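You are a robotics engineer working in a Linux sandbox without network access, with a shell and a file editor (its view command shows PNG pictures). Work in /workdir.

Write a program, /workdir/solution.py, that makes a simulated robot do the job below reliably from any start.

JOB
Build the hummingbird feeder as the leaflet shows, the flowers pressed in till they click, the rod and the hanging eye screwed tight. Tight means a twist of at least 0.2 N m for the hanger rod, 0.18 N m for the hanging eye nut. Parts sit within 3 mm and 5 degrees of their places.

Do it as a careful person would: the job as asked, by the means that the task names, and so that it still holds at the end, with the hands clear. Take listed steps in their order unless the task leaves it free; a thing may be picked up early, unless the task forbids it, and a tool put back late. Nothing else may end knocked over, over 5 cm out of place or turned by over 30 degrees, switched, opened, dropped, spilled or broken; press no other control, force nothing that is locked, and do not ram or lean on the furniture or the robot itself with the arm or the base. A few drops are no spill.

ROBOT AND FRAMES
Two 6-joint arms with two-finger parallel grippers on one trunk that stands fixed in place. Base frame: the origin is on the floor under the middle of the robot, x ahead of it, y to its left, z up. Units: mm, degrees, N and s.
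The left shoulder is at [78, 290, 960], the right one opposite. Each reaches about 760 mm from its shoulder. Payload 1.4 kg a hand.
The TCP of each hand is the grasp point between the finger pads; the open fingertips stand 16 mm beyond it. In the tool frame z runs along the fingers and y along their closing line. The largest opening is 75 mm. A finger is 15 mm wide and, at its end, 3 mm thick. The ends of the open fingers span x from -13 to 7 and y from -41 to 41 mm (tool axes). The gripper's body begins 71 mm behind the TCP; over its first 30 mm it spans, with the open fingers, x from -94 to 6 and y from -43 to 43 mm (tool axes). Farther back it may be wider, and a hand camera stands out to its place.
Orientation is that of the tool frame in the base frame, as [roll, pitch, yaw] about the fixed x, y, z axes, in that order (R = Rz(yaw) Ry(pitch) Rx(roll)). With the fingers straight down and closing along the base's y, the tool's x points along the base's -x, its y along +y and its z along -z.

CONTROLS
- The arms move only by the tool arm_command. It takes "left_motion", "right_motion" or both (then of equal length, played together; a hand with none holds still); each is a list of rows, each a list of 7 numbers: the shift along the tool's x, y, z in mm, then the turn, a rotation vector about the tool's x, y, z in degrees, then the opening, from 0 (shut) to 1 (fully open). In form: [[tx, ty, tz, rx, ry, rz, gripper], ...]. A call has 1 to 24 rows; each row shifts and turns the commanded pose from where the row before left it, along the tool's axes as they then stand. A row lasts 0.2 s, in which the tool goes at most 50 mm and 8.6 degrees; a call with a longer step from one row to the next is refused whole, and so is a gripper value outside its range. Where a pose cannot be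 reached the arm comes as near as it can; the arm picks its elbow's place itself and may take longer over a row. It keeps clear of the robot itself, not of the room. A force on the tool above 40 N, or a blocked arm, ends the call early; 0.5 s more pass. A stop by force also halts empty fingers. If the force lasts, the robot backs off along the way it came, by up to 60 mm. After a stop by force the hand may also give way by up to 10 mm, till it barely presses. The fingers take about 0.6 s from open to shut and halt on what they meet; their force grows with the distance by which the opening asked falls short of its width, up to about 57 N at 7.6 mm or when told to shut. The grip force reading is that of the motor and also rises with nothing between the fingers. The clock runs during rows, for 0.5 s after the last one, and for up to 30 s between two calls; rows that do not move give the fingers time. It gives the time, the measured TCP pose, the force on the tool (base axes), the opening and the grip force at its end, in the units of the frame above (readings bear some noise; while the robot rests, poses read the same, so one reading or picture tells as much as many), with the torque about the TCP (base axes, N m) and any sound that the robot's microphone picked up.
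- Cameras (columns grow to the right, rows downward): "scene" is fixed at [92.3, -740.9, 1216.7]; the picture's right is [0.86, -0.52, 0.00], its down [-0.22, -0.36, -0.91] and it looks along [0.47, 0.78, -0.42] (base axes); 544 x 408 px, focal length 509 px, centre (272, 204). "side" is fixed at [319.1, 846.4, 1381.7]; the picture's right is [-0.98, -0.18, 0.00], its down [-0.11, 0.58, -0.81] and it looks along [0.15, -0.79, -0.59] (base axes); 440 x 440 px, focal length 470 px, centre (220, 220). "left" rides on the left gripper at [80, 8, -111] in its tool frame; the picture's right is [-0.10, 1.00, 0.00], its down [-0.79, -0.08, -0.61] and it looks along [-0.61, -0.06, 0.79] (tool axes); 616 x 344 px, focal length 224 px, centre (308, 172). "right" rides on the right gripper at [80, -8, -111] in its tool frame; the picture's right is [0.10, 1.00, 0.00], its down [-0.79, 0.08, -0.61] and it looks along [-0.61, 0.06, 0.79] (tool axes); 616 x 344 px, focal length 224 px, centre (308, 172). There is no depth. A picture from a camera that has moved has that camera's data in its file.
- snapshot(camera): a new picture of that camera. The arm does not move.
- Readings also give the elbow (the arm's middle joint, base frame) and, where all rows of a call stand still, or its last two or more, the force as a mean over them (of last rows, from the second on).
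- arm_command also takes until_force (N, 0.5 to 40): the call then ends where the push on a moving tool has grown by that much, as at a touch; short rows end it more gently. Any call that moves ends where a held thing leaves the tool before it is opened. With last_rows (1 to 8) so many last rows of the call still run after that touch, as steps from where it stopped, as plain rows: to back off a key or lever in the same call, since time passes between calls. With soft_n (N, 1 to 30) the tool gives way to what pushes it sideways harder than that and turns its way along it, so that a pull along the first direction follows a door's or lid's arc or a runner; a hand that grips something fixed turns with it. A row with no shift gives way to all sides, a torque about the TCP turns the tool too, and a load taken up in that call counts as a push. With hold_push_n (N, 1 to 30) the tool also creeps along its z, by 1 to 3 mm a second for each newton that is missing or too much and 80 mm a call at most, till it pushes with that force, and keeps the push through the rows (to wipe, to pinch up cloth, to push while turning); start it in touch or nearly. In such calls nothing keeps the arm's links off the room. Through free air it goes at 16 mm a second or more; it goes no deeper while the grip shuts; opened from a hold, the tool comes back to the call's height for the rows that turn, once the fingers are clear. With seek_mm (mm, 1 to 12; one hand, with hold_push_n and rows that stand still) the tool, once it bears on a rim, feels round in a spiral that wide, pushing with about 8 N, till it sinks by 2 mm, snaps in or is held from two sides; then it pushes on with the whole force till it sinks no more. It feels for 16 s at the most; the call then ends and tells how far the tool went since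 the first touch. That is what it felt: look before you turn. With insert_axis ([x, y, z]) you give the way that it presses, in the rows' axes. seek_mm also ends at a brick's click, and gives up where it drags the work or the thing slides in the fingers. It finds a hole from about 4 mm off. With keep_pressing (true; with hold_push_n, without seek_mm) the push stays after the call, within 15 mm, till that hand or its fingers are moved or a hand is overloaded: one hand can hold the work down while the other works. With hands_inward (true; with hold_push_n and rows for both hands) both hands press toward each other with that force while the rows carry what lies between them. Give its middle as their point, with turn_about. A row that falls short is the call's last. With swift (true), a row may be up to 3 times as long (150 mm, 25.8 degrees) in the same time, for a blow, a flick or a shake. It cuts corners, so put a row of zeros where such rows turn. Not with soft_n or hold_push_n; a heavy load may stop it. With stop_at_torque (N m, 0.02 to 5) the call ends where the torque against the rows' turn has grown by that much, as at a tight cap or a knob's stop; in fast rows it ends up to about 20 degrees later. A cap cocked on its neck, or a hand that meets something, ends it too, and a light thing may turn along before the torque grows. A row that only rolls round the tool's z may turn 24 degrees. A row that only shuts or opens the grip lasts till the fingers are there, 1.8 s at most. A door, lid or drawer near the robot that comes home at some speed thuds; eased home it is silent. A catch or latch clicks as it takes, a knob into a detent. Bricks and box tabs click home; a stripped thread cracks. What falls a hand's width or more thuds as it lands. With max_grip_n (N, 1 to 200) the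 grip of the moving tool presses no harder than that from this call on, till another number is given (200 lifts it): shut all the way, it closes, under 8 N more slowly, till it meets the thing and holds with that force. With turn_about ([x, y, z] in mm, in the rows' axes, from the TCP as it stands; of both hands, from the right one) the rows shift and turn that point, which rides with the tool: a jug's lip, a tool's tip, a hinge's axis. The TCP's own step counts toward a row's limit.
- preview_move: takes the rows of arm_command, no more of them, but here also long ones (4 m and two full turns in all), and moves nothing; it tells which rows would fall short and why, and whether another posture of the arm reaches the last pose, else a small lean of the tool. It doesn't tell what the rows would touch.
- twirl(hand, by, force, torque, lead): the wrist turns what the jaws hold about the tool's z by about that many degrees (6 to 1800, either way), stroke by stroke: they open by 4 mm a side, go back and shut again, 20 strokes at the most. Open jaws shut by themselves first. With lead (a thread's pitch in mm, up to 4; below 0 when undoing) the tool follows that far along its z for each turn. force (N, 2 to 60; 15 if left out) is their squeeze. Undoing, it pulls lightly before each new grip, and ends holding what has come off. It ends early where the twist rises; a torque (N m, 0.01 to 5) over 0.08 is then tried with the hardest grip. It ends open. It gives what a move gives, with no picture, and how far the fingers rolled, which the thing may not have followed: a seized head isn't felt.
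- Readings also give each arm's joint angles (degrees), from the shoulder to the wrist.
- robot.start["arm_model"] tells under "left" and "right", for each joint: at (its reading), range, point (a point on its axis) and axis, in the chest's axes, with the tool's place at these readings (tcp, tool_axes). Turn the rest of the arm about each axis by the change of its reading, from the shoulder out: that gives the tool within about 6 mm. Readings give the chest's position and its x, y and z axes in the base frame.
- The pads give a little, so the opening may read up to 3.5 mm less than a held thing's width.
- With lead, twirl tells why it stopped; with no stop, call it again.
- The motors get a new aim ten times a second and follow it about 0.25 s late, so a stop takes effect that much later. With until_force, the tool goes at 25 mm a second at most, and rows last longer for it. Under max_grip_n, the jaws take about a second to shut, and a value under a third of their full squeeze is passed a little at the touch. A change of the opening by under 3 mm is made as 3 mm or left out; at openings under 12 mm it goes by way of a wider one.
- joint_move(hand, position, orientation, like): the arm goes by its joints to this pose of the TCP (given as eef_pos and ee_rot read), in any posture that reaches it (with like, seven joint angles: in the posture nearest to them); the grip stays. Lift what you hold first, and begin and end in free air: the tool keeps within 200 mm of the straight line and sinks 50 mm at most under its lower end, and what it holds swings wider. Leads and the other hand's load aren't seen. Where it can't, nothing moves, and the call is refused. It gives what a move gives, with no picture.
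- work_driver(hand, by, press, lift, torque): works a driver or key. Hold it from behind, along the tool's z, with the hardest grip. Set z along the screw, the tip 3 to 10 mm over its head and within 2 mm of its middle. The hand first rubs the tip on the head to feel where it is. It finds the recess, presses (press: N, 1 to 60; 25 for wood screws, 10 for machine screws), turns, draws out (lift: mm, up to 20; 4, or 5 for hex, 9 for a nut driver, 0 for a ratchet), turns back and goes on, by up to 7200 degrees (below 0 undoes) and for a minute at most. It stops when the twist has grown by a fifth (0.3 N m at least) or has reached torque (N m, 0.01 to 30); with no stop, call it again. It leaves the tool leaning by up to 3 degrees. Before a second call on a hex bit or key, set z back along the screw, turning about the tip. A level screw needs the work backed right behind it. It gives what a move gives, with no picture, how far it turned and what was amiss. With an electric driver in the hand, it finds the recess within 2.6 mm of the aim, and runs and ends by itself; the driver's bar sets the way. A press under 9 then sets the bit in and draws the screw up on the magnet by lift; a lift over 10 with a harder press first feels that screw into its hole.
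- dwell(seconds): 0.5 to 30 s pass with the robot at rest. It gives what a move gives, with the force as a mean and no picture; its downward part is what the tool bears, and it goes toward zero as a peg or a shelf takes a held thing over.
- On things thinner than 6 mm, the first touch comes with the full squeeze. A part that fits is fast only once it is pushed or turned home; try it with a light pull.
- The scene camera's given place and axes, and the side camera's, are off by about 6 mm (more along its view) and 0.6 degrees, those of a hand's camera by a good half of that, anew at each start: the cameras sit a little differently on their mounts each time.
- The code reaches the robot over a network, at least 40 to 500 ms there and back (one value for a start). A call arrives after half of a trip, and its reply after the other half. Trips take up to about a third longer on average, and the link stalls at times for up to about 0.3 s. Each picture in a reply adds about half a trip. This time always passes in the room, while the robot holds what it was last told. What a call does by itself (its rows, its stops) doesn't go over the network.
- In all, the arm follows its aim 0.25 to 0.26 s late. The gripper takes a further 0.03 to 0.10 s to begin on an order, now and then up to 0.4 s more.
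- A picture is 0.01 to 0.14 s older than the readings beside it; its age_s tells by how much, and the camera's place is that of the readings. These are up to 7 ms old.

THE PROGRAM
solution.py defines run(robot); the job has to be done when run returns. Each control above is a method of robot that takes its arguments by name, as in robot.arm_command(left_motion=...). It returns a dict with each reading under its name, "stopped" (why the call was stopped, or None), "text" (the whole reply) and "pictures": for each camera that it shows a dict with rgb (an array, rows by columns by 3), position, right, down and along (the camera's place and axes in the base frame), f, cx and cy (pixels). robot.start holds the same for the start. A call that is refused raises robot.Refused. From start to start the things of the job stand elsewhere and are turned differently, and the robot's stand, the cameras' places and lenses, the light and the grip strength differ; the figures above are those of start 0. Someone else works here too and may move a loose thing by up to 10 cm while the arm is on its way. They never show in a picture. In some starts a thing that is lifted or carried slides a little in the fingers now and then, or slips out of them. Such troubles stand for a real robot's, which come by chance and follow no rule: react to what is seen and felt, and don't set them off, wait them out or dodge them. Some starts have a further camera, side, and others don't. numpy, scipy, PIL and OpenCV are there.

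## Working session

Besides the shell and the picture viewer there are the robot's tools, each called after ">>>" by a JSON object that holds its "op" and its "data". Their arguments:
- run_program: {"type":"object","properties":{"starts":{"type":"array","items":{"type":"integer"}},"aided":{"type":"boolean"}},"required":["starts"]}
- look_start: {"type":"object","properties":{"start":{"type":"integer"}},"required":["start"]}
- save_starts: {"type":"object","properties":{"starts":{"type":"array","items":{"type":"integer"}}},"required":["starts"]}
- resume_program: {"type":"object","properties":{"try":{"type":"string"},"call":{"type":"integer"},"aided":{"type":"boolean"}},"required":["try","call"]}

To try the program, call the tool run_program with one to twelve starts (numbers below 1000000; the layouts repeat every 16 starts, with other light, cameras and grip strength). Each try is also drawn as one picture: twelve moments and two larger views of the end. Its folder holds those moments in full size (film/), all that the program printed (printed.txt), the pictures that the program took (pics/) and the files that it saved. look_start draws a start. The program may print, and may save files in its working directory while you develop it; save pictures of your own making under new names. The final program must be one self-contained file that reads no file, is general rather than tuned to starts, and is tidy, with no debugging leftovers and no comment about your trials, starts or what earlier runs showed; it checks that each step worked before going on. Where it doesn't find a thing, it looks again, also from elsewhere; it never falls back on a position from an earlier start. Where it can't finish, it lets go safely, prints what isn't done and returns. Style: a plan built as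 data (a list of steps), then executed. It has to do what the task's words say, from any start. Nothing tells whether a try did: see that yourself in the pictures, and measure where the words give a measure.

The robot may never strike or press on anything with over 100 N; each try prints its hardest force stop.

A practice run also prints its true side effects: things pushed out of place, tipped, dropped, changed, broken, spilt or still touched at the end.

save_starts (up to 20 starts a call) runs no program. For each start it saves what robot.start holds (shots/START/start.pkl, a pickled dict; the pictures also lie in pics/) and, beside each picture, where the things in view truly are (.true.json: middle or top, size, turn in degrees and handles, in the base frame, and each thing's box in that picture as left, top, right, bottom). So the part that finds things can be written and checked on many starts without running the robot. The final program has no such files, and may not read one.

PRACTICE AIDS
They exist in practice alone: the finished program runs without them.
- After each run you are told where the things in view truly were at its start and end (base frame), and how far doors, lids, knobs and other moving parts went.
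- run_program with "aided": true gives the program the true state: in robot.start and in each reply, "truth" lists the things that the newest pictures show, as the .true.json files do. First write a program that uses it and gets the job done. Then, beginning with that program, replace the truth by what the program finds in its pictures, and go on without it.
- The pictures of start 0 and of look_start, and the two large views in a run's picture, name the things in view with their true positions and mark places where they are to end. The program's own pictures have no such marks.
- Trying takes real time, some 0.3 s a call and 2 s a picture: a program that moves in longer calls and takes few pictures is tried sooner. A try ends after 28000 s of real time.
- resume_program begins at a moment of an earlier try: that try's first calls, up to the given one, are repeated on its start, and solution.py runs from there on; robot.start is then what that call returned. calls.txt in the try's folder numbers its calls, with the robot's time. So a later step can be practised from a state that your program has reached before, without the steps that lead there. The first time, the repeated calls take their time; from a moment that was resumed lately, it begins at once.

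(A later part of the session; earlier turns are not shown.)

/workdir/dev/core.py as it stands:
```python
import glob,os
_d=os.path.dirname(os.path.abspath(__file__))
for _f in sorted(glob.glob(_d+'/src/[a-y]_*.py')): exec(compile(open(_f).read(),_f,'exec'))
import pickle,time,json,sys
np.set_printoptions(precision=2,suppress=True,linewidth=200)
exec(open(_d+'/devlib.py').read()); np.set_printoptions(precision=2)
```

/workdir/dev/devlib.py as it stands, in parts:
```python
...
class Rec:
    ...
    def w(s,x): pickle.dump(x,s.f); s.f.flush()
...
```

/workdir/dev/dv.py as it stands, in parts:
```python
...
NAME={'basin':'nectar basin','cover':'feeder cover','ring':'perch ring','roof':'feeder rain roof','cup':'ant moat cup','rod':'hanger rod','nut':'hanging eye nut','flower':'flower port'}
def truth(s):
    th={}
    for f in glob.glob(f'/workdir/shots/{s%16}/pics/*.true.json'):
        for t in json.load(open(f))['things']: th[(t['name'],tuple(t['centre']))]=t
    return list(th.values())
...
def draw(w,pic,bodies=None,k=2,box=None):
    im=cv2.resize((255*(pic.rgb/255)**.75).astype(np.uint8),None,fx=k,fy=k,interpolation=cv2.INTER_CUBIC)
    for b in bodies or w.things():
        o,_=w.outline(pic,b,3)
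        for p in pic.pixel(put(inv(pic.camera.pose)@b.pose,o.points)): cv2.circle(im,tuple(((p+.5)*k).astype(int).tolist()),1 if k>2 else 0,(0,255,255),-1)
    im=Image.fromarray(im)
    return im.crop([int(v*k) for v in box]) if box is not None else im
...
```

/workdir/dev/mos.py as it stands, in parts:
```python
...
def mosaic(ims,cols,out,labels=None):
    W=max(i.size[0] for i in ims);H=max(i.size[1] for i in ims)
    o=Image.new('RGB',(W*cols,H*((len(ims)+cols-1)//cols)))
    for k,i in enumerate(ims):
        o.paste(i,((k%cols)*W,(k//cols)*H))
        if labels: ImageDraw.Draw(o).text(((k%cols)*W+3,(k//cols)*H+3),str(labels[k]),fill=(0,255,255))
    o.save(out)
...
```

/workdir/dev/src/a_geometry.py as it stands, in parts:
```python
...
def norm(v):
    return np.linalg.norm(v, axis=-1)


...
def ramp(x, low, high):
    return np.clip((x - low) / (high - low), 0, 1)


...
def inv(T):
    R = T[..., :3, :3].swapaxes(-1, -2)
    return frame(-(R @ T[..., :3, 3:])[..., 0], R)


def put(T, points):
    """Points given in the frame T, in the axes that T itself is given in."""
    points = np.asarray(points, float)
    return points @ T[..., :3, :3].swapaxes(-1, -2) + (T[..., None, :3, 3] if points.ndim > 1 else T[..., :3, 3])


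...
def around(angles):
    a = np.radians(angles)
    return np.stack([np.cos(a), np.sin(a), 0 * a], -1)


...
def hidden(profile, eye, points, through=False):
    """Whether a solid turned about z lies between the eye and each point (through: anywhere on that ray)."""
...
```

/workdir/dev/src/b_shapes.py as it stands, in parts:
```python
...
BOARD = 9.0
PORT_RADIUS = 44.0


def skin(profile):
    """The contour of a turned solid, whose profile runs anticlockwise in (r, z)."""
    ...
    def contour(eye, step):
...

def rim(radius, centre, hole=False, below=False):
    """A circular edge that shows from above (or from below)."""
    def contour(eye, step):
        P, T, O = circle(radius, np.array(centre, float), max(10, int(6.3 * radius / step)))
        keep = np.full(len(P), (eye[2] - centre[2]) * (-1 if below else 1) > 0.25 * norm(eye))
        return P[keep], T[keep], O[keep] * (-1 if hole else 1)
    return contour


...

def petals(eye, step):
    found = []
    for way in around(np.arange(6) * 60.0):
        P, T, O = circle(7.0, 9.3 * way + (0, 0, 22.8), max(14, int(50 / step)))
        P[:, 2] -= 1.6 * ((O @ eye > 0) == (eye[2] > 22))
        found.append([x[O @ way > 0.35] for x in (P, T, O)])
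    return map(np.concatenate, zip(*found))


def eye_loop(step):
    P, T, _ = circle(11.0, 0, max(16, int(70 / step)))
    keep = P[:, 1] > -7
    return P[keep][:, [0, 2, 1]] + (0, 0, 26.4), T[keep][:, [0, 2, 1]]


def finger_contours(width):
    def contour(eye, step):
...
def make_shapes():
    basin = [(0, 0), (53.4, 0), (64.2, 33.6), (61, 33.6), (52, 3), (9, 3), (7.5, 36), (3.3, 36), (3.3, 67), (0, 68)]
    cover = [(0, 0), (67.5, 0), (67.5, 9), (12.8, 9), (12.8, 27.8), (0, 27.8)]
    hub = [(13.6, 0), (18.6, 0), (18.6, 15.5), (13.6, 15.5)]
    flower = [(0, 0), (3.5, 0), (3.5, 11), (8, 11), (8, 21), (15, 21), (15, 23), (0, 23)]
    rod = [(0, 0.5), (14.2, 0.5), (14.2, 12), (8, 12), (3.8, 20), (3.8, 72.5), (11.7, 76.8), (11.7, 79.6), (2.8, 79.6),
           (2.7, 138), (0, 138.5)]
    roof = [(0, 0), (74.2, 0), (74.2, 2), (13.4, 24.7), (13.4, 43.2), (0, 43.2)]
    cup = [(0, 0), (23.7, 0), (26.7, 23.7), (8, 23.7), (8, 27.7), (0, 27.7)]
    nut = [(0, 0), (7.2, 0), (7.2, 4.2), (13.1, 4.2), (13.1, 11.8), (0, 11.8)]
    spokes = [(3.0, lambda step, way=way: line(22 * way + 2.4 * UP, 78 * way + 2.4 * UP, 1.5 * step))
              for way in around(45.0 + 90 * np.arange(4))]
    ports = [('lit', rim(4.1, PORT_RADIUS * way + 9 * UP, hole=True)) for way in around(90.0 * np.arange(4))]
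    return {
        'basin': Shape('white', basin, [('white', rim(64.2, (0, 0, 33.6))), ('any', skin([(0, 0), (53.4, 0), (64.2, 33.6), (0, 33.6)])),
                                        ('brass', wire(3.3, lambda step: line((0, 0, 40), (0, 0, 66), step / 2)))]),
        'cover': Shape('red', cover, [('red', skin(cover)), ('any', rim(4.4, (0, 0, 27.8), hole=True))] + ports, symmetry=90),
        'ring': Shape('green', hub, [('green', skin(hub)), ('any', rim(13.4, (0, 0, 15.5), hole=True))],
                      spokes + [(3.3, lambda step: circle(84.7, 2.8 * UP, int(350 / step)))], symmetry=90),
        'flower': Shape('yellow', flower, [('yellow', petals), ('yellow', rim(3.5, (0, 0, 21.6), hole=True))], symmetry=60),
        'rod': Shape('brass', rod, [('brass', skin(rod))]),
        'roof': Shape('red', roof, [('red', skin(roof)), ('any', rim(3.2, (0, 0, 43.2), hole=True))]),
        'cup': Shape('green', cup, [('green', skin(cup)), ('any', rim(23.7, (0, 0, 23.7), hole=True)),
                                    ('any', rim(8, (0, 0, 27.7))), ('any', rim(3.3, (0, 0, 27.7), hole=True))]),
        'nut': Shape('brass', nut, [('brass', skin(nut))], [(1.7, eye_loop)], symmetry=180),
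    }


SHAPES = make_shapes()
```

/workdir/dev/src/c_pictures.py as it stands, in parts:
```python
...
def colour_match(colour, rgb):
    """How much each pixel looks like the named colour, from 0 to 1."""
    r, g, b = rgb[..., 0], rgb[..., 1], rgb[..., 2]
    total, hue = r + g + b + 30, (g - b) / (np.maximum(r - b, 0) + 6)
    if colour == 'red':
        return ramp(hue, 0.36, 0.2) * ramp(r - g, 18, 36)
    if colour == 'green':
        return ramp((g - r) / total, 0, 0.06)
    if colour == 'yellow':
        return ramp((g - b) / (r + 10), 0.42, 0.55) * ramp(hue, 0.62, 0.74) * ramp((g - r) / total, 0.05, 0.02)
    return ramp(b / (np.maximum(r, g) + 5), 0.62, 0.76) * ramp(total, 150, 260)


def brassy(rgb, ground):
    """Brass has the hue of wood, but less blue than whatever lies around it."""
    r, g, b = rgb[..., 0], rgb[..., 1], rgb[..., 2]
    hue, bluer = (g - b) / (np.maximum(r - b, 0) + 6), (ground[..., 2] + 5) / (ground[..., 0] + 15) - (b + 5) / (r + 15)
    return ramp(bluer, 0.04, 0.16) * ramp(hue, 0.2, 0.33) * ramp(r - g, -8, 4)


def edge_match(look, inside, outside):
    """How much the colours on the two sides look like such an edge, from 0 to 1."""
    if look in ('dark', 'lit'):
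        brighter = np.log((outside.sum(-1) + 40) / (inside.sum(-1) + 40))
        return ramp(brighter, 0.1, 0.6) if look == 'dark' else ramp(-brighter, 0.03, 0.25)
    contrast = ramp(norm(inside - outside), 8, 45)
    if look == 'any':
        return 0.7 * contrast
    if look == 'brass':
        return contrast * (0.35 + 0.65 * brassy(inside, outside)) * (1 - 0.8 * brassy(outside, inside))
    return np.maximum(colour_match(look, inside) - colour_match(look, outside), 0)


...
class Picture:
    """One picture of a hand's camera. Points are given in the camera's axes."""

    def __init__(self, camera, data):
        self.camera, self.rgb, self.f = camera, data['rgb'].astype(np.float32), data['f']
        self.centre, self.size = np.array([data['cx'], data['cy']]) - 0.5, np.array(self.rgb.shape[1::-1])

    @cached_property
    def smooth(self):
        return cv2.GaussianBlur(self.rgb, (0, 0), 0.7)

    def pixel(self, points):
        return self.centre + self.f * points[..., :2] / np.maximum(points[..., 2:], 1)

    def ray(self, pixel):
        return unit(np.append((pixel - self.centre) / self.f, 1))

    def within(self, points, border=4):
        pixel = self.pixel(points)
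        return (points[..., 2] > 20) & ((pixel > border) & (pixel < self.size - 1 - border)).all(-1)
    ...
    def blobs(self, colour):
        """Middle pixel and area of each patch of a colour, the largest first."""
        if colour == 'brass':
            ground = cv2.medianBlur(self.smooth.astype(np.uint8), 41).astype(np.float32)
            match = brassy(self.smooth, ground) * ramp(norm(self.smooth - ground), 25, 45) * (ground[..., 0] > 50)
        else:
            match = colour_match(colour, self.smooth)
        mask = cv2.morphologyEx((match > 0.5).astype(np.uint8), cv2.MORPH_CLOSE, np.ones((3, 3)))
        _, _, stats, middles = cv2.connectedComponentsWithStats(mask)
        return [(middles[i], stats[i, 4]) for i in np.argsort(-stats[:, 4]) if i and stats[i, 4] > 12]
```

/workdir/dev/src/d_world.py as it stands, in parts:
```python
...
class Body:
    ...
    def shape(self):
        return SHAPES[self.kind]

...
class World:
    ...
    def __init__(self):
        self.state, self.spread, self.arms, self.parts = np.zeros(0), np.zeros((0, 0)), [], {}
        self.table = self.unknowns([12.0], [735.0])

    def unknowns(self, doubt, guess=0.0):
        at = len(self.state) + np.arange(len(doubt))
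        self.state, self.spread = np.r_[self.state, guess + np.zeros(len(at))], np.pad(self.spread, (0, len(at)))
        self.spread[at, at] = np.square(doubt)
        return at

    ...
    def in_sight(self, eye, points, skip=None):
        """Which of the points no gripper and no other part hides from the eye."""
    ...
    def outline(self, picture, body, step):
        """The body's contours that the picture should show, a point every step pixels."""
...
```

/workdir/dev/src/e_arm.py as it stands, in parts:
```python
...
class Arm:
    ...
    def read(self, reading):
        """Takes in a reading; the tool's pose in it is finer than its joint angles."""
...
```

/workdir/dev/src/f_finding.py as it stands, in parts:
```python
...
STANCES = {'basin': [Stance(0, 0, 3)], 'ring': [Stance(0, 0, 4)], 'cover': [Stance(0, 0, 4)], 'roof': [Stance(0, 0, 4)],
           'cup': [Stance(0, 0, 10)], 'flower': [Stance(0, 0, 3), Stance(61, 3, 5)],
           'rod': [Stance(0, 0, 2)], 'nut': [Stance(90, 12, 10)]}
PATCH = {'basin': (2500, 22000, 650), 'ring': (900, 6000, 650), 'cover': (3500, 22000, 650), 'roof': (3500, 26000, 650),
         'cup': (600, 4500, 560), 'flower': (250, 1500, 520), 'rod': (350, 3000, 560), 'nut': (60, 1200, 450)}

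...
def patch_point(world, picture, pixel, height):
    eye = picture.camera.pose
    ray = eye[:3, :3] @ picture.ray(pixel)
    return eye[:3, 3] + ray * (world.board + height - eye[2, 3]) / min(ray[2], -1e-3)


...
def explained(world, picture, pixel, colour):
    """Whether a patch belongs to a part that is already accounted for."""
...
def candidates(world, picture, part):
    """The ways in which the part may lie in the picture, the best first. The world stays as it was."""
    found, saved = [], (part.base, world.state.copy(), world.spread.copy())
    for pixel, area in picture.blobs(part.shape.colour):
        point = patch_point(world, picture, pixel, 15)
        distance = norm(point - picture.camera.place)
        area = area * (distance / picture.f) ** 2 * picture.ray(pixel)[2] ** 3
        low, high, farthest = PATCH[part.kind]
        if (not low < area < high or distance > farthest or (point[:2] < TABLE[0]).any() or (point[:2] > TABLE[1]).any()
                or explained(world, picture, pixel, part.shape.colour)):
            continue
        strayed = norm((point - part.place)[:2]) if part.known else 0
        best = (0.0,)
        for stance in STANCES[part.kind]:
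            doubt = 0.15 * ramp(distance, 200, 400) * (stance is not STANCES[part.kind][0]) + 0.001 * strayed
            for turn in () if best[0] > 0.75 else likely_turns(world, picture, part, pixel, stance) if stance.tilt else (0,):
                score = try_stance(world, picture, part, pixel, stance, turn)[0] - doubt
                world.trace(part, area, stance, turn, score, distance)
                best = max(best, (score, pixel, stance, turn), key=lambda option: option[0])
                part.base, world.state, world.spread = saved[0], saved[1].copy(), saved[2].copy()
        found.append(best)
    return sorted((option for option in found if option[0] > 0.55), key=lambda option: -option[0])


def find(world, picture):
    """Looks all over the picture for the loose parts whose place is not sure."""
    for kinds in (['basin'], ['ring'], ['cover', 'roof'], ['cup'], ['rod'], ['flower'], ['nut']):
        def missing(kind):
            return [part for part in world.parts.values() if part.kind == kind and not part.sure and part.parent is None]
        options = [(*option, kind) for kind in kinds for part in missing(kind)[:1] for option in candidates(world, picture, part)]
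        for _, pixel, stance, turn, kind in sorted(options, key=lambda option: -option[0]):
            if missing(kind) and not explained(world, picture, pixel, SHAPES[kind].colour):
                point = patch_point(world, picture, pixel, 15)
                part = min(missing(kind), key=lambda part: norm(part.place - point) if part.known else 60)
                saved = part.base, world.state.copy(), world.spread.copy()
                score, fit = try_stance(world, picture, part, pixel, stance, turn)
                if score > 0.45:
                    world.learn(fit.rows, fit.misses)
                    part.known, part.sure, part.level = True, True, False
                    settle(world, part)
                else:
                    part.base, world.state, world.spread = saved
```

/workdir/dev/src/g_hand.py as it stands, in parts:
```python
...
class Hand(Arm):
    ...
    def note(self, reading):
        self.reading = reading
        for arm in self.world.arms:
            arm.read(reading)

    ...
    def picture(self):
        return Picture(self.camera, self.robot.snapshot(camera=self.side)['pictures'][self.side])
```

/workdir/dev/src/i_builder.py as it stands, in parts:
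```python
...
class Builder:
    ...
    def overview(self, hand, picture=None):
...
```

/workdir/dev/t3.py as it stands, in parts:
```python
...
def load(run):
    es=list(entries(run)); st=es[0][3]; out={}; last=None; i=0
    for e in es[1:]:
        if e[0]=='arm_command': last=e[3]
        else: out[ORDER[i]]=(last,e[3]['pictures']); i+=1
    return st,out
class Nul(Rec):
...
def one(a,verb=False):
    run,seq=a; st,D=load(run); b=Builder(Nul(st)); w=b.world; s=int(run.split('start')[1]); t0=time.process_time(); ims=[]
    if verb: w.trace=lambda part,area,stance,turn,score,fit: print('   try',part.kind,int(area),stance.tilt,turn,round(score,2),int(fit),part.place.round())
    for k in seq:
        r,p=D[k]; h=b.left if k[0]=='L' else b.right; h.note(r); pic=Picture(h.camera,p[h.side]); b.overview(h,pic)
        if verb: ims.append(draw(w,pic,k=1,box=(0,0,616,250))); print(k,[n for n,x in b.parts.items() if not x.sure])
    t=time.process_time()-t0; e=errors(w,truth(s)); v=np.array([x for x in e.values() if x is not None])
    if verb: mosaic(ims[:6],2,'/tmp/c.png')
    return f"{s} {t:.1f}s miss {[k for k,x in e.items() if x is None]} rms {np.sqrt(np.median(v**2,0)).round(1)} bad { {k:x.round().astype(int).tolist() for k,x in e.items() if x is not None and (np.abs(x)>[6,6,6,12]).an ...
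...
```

```bash
cd /workdir/dev; cat > /tmp/b.py <<'E'
import pickle,numpy as np
r=pickle.load(open('/tmp/r.pkl','rb')); np.set_printoptions(precision=1,suppress=True,linewidth=200)
t,d,a,l,i,s,n=r.T
for am in (40,100,200):
  for sm in (4,6,8):
    k=(a>am)&(l>5.5)&(i>.5)&(s>sm)&(s<26); print(am,sm,(k&(t==1)).sum(),(k&(t==0)).sum(),len(set(n[k&(t==1)])))
k=(a>100)&(l>5.5)&(i>.5)&(s>6)&(s<26); print(r[k&(t==0)][:30,1:])
E
python3 /tmp/b.py
```

```text
40 4 73 134 20
40 6 70 112 20
40 8 62 81 18
100 4 67 95 20
100 6 65 80 20
100 8 59 60 17
200 4 61 50 20
200 6 59 43 20
200 8 54 38 17
[[379.4 506.7  10.9   0.7  23.5 100. ]
 [336.1 263.8  12.2   0.8  19.6 100. ]
 [381.6 726.6   7.1   0.6  10.5 101. ]
 [504.6 250.3  12.    0.9   8.5 101. ]
 [368.6 322.6   5.6   0.7   9.3 101. ]
 [430.  103.4  13.7   0.9   6.2 101. ]
 [465.4 472.4  13.1   0.6  24.1 102. ]
 [366.5 274.8   9.7   0.8   8.6 102. ]
 [439.6 191.3   9.7   0.6   6.2 102. ]
 [450.9 441.7   9.5   0.7  11.2 102. ]
 [454.6 215.1   9.4   0.6   7.  102. ]
 [334.8 310.6   7.5   0.7  21.  103. ]
 [339.2 338.8   7.7   0.7  20.8 103. ]
 [383.1 115.3  16.1   0.9   6.7 103. ]
 [437.  103.5   7.3   0.5  17.7 103. ]
 [463.4 194.2   7.6   0.5  20.6 103. ]
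 [438.2 151.    6.5   0.7  10.8 104. ]
 [399.7 147.2  10.    0.8   6.  104. ]
 [426.  127.1  10.5   0.6   6.3 104. ]
 [446.4 115.3   8.6   0.6   7.1 105. ]
 [329.1 305.9  12.4   0.7  19.5 105. ]
 [457.  485.3  10.2   0.7  13.3 105. ]
 [429.1 110.8   5.6   0.7   8.7 106. ]
 [446.  116.6   5.8   0.8   9.8 107. ]
 [373.5 316.4  10.    0.6   9.1 107. ]
 [428.5 168.9  11.3   0.5  12.5 108. ]
 [395.8 182.5  11.8   0.7  10.5 108. ]
 [370.  203.6  10.3   0.8  10.6 108. ]
 [400.6 222.2   8.9   0.7  10.4 108. ]
 [432.5 112.2   8.    0.6  14.2 108. ]]
```

```bash
cd /workdir/dev; export OMP_NUM_THREADS=1 OPENBLAS_NUM_THREADS=1; python3 - <<'E'
p='src/b_shapes.py'; s=open(p).read()
s=s.replace('''def eye_loop(step):''','''def below(height, contour):
    def lower(eye, step):
        P, T, O = contour(eye, step)
        keep = (P[:, 2] < height) & (eye[2] < 0.6 * norm(eye))
        return P[keep], T[keep], O[keep]
    return lower


def eye_loop(step):''')
s=s.replace("""[('yellow', petals), ('yellow', rim(3.5, (0, 0, 21.6), hole=True))], symmetry=60),""","""[('yellow', petals), ('yellow', rim(3.5, (0, 0, 21.6), hole=True)),
                                           ('yellow', below(20, skin(flower)))], symmetry=60),""")
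s=s.replace('''def rim(radius, centre, hole=False, below=False):
    """A circular edge that shows from above (or from below)."""''','''def rim(radius, centre, hole=False):
    """A circular edge that shows from above."""''').replace("(eye[2] - centre[2]) * (-1 if below else 1) > 0.25 * norm(eye))","eye[2] - centre[2] > 0.25 * norm(eye))")
open(p,'w').write(s)
p='src/c_pictures.py'; s=open(p).read()
s+='''
    def detail(self, pixel, radius):
        """How much the brightness changes around a pixel in the direction in which it changes least."""
        patch = cv2.getRectSubPix(self.smooth.sum(-1), (2 * int(radius) + 3,) * 2, tuple(pixel))
        slopes = np.reshape(np.gradient(np.log(patch + 40)), (2, -1))
        return np.sqrt(np.linalg.eigvalsh(slopes @ slopes.T / slopes.shape[1])[0]) * np.sqrt(radius / 8)
'''
open(p,'w').write(s)
p='src/f_finding.py'; s=open(p).read()
s=s.replace("""            continue
        strayed""","""            continue
        if part.kind == 'nut' and (picture.detail(pixel, 14 * picture.f / distance) < 0.05
                                   or not world.in_sight(picture.camera.place, point + 12 * around([0, 120, 240]), part).all()):
            continue
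        strayed""")
s=s.replace("return sorted((option for option in found if option[0] > 0.55), key=lambda option: -option[0])","return sorted((option for option in found if option[0] > 0.2), key=lambda option: -option[0])")
s=s.replace("""        for _, pixel, stance, turn, kind in sorted(options, key=lambda option: -option[0]):
            if missing(kind) and not explained(world, picture, pixel, SHAPES[kind].colour):
                point = patch_point(world, picture, pixel, 15)
""","""        for score, pixel, stance, turn, kind in sorted(options, key=lambda option: -option[0]):
            if missing(kind) and not explained(world, picture, pixel, SHAPES[kind].colour):
                point = patch_point(world, picture, pixel, 15)
                if score < 0.6:
                    world.leads.append((score, kind, point))
                    continue
""")
s=s.replace("'nut': (60, 1200, 450)","'nut': (100, 1200, 520)").replace("            for turn in () if best[0] > 0.75","            for turn in () if best[0] > 0.75")
s=s.replace("doubt = 0.15 * ramp(distance, 200, 400) * (stance is not STANCES[part.kind][0]) + 0.001 * strayed","doubt = 0.12 * ramp(distance, 200, 400) * (stance.tilt > 0) + 0.001 * strayed")
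open(p,'w').write(s)
p='src/d_world.py'; s=open(p).read()
s=s.replace("        self.table = self.unknowns([12.0], [735.0])","        self.table, self.leads = self.unknowns([12.0], [735.0]), []")
open(p,'w').write(s)
p='t3.py'; s=open(p).read()
s=s.replace("""    if verb: mosaic""","""    for k,x in e.items():
        if x is None:
            kind=k.split()[0]; ls=sorted([l for l in w.leads if l[1]==kind],key=lambda l:-l[0]); ts=[t for t in truth(s) if t['name']==NAME[kind] and (kind!='flower' or t['tilt']>30)]
            if ts: print(s,kind,'leads',[(round(float(l[0]),2),int(norm((put(w.G,l[2])-ts[0]['centre'])[:2]))) for l in ls[:5]])
    if verb: mosaic""")
open(p,'w').write(s)
E
python3 t3.py L0,L1,L3,R0,R1,R3 | grep -v "miss \[\].*bad {}"
```

```text
101 nut leads [(0.5, 5), (0.48, 502), (0.48, 4), (0.45, 6), (0.44, 15)]
103 flower leads [(0.54, 262)]
103 nut leads [(0.48, 3), (0.31, 197), (0.27, 540), (0.26, 80)]
105 nut leads [(0.55, 9), (0.33, 199)]
107 flower leads [(0.34, 8)]
109 nut leads [(0.56, 7), (0.35, 134), (0.31, 583)]
111 nut leads [(0.43, 6), (0.27, 13), (0.22, 414)]
115 flower leads [(0.41, 21), (0.39, 11)]
115 nut leads [(0.39, 12), (0.27, 193), (0.21, 560)]
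123 flower leads [(0.39, 7)]
123 nut leads [(0.53, 18), (0.41, 7), (0.24, 286), (0.23, 213)]
100 4.1s miss ['nut'] rms [0.3 0.6 0.2 0. ] bad {}
101 5.2s miss ['nut'] rms [0.4 0.4 0.2 0. ] bad {}
102 5.0s miss ['nut'] rms [0.4 0.4 0.3 0. ] bad {}
103 5.1s miss ['flower 4', 'nut'] rms [0.4 0.6 0.1 0. ] bad {}
104 3.3s miss ['nut'] rms [0.3 0.3 0.2 0. ] bad {'flower 2': [-3, 1, 6, 0]}
105 4.2s miss ['nut'] rms [0.2 0.3 0.5 0. ] bad {}
106 4.0s miss ['nut'] rms [0.3 0.2 0.2 0. ] bad {}
107 3.5s miss ['flower 4'] rms [0.4 0.4 0.1 0. ] bad {}
109 4.5s miss ['nut'] rms [0.4 0.4 0.3 0. ] bad {}
110 4.3s miss ['nut'] rms [0.1 0.3 0.1 0. ] bad {}
111 4.0s miss ['nut'] rms [0.3 0.4 0.2 0. ] bad {}
112 4.3s miss ['nut'] rms [0.3 0.2 0.2 0. ] bad {}
113 4.6s miss [] rms [0.5 0.4 0.2 0. ] bad {'flower 4': [1, -7, 6, 0]}
114 3.9s miss ['nut'] rms [0.3 0.3 0.2 0. ] bad {}
115 5.1s miss ['flower 4', 'nut'] rms [0.4 0.7 0.4 0. ] bad {}
119 4.8s miss ['flower 4', 'nut'] rms [0.4 0.8 0.2 0. ] bad {}
123 6.2s miss ['flower 4', 'nut'] rms [0.4 0.5 0.1 0. ] bad {}
127 4.1s miss ['nut'] rms [0.4 0.6 0.2 0. ] bad {}
131 6.5s miss ['flower 3', 'flower 4', 'nut'] rms [0.5 0.8 0.7 0. ] bad {}
```

```bash
cd /workdir/dev; export OMP_NUM_THREADS=1 OPENBLAS_NUM_THREADS=1; rm -f /tmp/c.png; cat > /tmp/a.py <<'E'
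import t3; from t3 import *
import core
ims=[]
for run,seq in (('010_start103','L0,L1,L3,R0,R3'),('011_start115','L0,L1,L3,R0,R3'),('010_start107','L0,L1,L3,R0,R3')):
    st,D=load(run); b=Builder(Nul(st)); w=b.world; th=truth(int(run[-3:])); t=[t for t in th if t['name']==NAME['flower'] and t['tilt']>30][0]
    ts=core.try_stance
    def spy(world,pic,part,pixel,stance,turn):
        s,f=ts(world,pic,part,pixel,stance,turn)
        if part.kind=='flower' and stance.tilt and norm((part.place-t['centre'])[:2])<45:
            st0=world.state
            if f: world.state=f.state
            ims.append(draw(w,pic,[part],k=5,box=(*(pixel-22),*(pixel+22)))); print(run,k,turn,round(float(s),2),f and round(float(f.quality),2),round(w.outline(pic,part,8)[1],2),end=' | '); world.state=st0
        return s,f
    core.try_stance=spy
    for k in seq.split(','):
        r,p=D[k]; h=b.left if k[0]=='L' else b.right; h.note(r); pic=Picture(h.camera,p[h.side]); b.overview(h,pic)
    core.try_stance=ts; print()
mosaic(ims[:18],6,'/tmp/c.png')
E
python3 - < /tmp/a.py
```

```text
011_start115 L0 150.0 0.48 0.66 1.0 | 011_start115 L0 240.0 0.53 0.64 1.0 | 011_start115 R3 255.0 0.49 0.51 0.79 | 011_start115 R3 300.0 0.22 0.36 0.98 | 
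010_start107 R0 195.0 0.46 0.48 0.72 | 010_start107 R0 60.0 0.24 0.31 0.98 | 
```

View /tmp/c.png

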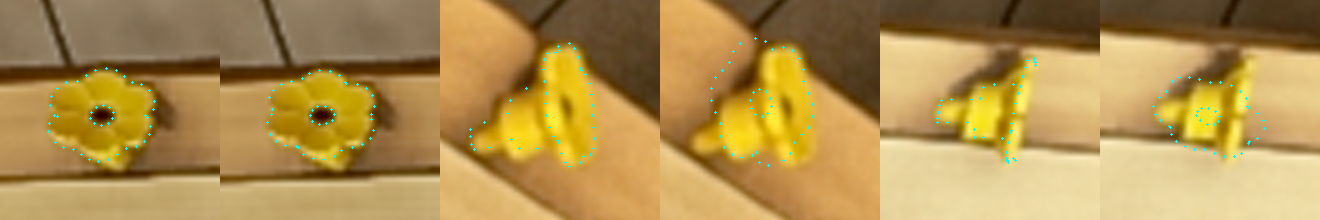

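```bash
cd /workdir/dev; export OMP_NUM_THREADS=1 OPENBLAS_NUM_THREADS=1; python3 - <<'E'
p='src/b_shapes.py'; s=open(p).read()
s=s.replace('''def petals(eye, step):
    found = []
''','''def petals(eye, step):
    """The flower's outline: its petals and, seen from the side, its stem."""
    found = []
''').replace('''    return map(np.concatenate, zip(*found))


def below(height, contour):
    def lower(eye, step):
        P, T, O = contour(eye, step)
        keep = (P[:, 2] < height) & (eye[2] < 0.6 * norm(eye))
        return P[keep], T[keep], O[keep]
    return lower
''','''    if eye[2] < 0.75 * norm(eye):
        P, T, O = skin(STEM)(eye, step)
        clear = ~hidden([(0, 21), (16, 21), (16, 23), (0, 23)], eye, P + O, through=True)
        found.append((P[clear], T[clear], O[clear]))
    P, T, O = map(np.concatenate, zip(*found))
    keep = ~hidden(STEM, eye, P + O, through=True)
    return P[keep], T[keep], O[keep]
''').replace(""",
                                           ('yellow', below(20, skin(flower)))], symmetry=60),""","""], symmetry=60),""")
s=s.replace("PORT_RADIUS = 44.0\n","PORT_RADIUS = 44.0\nSTEM = [(0, 0), (3.5, 0), (3.5, 11), (8, 11), (8, 21), (0, 21)]\n")
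s=s.replace("flower = [(0, 0), (3.5, 0), (3.5, 11), (8, 11), (8, 21), (15, 21), (15, 23), (0, 23)]","flower = STEM[:-1] + [(15, 21), (15, 23), (0, 23)]")
open(p,'w').write(s)
E
cat > /tmp/b.py <<'E'
from t3 import *
st,D=load('010_start103'); b=Builder(Nul(st)); w=b.world
for k in 'L0,L1,L3'.split(','):
    r,p=D[k]; h=b.left; h.note(r); pic=Picture(h.camera,p[h.side]); b.overview(h,pic)
    print(k,[(patch_point(w,pic,px,15).round().tolist(),int(a),explained(w,pic,px,'yellow')) for px,a in pic.blobs('yellow')[:6]])
    c=put(inv(h.camera.pose),(449,158,752)); u=pic.pixel(c).astype(int); print(pic.rgb[u[1]-8:u[1]+9:4,u[0]-8:u[0]+9:4].reshape(-1,3).astype(int).tolist() if k=='L3' else '')
E
python3 - < /tmp/b.py; python3 - < /tmp/a.py
```

```text
L0 [([419.0, 128.0, 758.0], 275, True), ([546.0, -24.0, 758.0], 169, False), ([637.0, 99.0, 758.0], 128, False), ([567.0, -115.0, 758.0], 68, False), ([609.0, -169.0, 758.0], 56, False), ([482.0, 166.0, 758.0], 49, False)]

L1 [([501.0, -34.0, 755.0], 353, True), ([606.0, 78.0, 755.0], 257, True), ([459.0, 168.0, 755.0], 53, False), ([452.0, 158.0, 755.0], 21, False), ([509.0, 41.0, 755.0], 20, False), ([574.0, 35.0, 755.0], 18, False)]

L3 [([504.0, -26.0, 755.0], 292, True), ([607.0, 89.0, 755.0], 213, True), ([466.0, 164.0, 755.0], 37, False), ([580.0, 45.0, 755.0], 31, False), ([496.0, -137.0, 755.0], 17, False), ([536.0, -292.0, 755.0], 17, False)]
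[[139, 103, 60], [131, 96, 55], [133, 87, 22], [97, 68, 31], [93, 69, 40], [133, 97, 57], [123, 87, 40], [143, 97, 9], [173, 119, 18], [74, 40, 0], [118, 86, 50], [108, 75, 31], [132, 88, 3], [141, 95, 3], [200, 151, 40], [99, 73, 43], [95, 67, 32], [119, 78, 2], [69, 37, 0], [120, 72, 0], [82, 60, 35], [79, 58, 33], [106, 70, 12], [75, 45, 0], [130, 90, 0]]

011_start115 L0 165.0 0.46 0.62 1.0 | 011_start115 L0 240.0 0.55 0.64 1.0 | 011_start115 R3 255.0 0.51 0.52 0.77 | 011_start115 R3 105.0 0.25 0.29 0.98 | 
010_start107 R0 195.0 0.62 0.64 0.7 | 010_start107 R0 60.0 0.49 0.53 0.76 | 
```

```bash
cd /workdir/dev; export OMP_NUM_THREADS=1 OPENBLAS_NUM_THREADS=1; sed -i 's/ramp(hue, 0.62, 0.74)/ramp(hue, 0.5, 0.6)/' src/c_pictures.py; python3 t3.py L0,L1,L3,R0,R1,R3 | grep -v "miss \[\].*bad {}" | grep -v "miss \['nut'\].*bad {}"
```

```text
101 nut leads [(0.5, 8), (0.47, 4), (0.46, 5), (0.45, 4), (0.44, 14)]
103 flower leads [(0.58, 165), (0.48, 262), (0.48, 170), (0.47, 17), (0.43, 191)]
103 nut leads [(0.46, 3), (0.3, 197), (0.27, 80), (0.27, 540), (0.24, 507)]
106 nut leads [(0.36, 8), (0.35, 290), (0.35, 627), (0.33, 386), (0.25, 206)]
110 nut leads [(0.46, 5), (0.42, 182), (0.38, 572), (0.31, 563), (0.26, 186)]
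112 nut leads [(0.48, 7), (0.3, 501), (0.29, 172)]
119 nut leads [(0.42, 540), (0.35, 202), (0.24, 538), (0.23, 525)]
127 nut leads [(0.4, 370), (0.33, 6), (0.32, 517), (0.32, 14), (0.31, 368)]
131 flower leads [(0.56, 108), (0.55, 111), (0.51, 371), (0.46, 23), (0.42, 369)]
131 flower leads [(0.56, 108), (0.55, 111), (0.51, 371), (0.46, 23), (0.42, 369)]
131 nut leads [(0.51, 482), (0.36, 502), (0.3, 338), (0.25, 602), (0.23, 605)]
100 4.3s miss ['flower 4', 'nut'] rms [0.3 0.4 0.2 0. ] bad {}
101 7.8s miss ['flower 3', 'flower 4', 'nut'] rms [0.5 0.2 0.2 0. ] bad {}
103 7.2s miss ['flower 4', 'nut'] rms [0.5 0.7 0.2 0. ] bad {}
104 3.6s miss ['nut'] rms [0.3 0.3 0.2 0. ] bad {'flower 2': [-3, 1, 6, 0]}
105 5.5s miss ['flower 4', 'nut'] rms [0.2 0.4 0.4 0. ] bad {}
107 4.2s miss ['flower 3', 'flower 4'] rms [0.7 0.5 0.2 0. ] bad {}
109 6.1s miss ['flower 4'] rms [0.2 0.5 0.3 0. ] bad {}
111 6.0s miss ['flower 2', 'flower 3', 'flower 4', 'nut'] rms [0.2 0.3 0.2 0. ] bad {}
113 5.3s miss ['flower 2', 'flower 3', 'flower 4'] rms [0.5 0.5 0.2 0. ] bad {}
114 4.3s miss ['nut'] rms [0.3 0.2 0.3 0. ] bad {'flower 4': [-1, -7, 6, 0]}
115 5.3s miss ['flower 4', 'nut'] rms [0.4 0.6 0.3 0. ] bad {}
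123 7.1s miss ['flower 4', 'nut'] rms [0.4 0.7 0.1 0. ] bad {}
127 5.8s miss ['flower 3', 'flower 4', 'nut'] rms [0.2 0.5 0.2 0. ] bad {}
131 6.7s miss ['flower 3', 'flower 4', 'nut'] rms [0.5 0.9 0.4 0. ] bad {}
```

```bash
cd /workdir/dev; export OMP_NUM_THREADS=1 OPENBLAS_NUM_THREADS=1; python3 - <<'E'
p='src/c_pictures.py'; s=open(p).read()
s=s.replace("ramp(hue, 0.5, 0.6)","ramp(hue, 0.62, 0.74)")
s=s.replace('''def edge_match(''','''def yellower(rgb, ground):
    """In shadow a flower turns brown, but it stays yellower than the wood around it."""
    def tint(colour):
        return (colour[..., 1] - colour[..., 2]) / (colour[..., 0] + 20)
    return ramp(tint(rgb) - tint(ground), 0.1, 0.22) * ramp(tint(rgb), 0.36, 0.46) * ramp(rgb[..., 0] - rgb[..., 1], -12, 0)


def edge_match(''')
s=s.replace("""    return np.maximum(colour_match(look, inside) - colour_match(look, outside), 0)""","""    return np.maximum(colour_match(look, inside) - colour_match(look, outside), yellower(inside, outside) if look == 'yellow' else 0)""")
s=s.replace('''    def pixel(self''','''    @cached_property
    def ground(self):
        return cv2.medianBlur(self.smooth.astype(np.uint8), 61).astype(np.float32)

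    def pixel(self''')
s=s.replace("""            ground = cv2.medianBlur(self.smooth.astype(np.uint8), 41).astype(np.float32)
            match = brassy(self.smooth, ground) * ramp(norm(self.smooth - ground), 25, 45) * (ground[..., 0] > 50)
        else:
            match = colour_match(colour, self.smooth)
""","""            match = brassy(self.smooth, self.ground) * ramp(norm(self.smooth - self.ground), 25, 45) * (self.ground[..., 0] > 50)
        else:
            match = colour_match(colour, self.smooth)
        if colour == 'yellow':
            match = np.maximum(match, yellower(self.smooth, self.ground) * (self.ground[..., 0] > 1.3 * self.ground[..., 2] + 15))
""")
open(p,'w').write(s)
E
python3 t3.py L0,L1,L3,R0,R1,R3 | grep -v "miss \[\].*bad {}" | grep -v "miss \['nut'\].*bad {}"
```

```text
100 nut leads [(0.45, 7), (0.28, 7)]
102 nut leads [(0.55, 29), (0.53, 13), (0.48, 27), (0.44, 5), (0.32, 7)]
104 nut leads [(0.41, 13), (0.23, 891)]
106 nut leads [(0.37, 7), (0.36, 384), (0.32, 12)]
108 nut leads [(0.56, 12), (0.52, 13), (0.28, 6)]
110 nut leads [(0.44, 5)]
112 nut leads [(0.48, 8)]
114 nut leads [(0.6, 9), (0.51, 17), (0.24, 336)]
115 nut leads [(0.28, 564)]
123 flower leads [(0.33, 8), (0.21, 232)]
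123 nut leads [(0.54, 19), (0.45, 7), (0.21, 288)]
103 6.1s miss ['flower 4', 'nut'] rms [0.4 0.3 0.1 0. ] bad {}
104 3.6s miss ['nut'] rms [0.3 0.3 0.2 0. ] bad {'flower 2': [-2, 1, 6, 0]}
107 3.4s miss ['flower 4'] rms [0.4 0.5 0.2 0. ] bad {}
113 3.8s miss [] rms [0.5 0.4 0.3 0. ] bad {'flower 4': [0, -7, 6, 0]}
115 4.7s miss ['nut'] rms [0.4 0.8 0.5 0. ] bad {'flower 2': [-12, 11, 10, -61]}
123 6.5s miss ['flower 4', 'nut'] rms [0.4 0.5 0.2 0. ] bad {}
131 5.4s miss ['flower 3', 'flower 4', 'nut'] rms [0.2 0.9 0.4 0. ] bad {}
```

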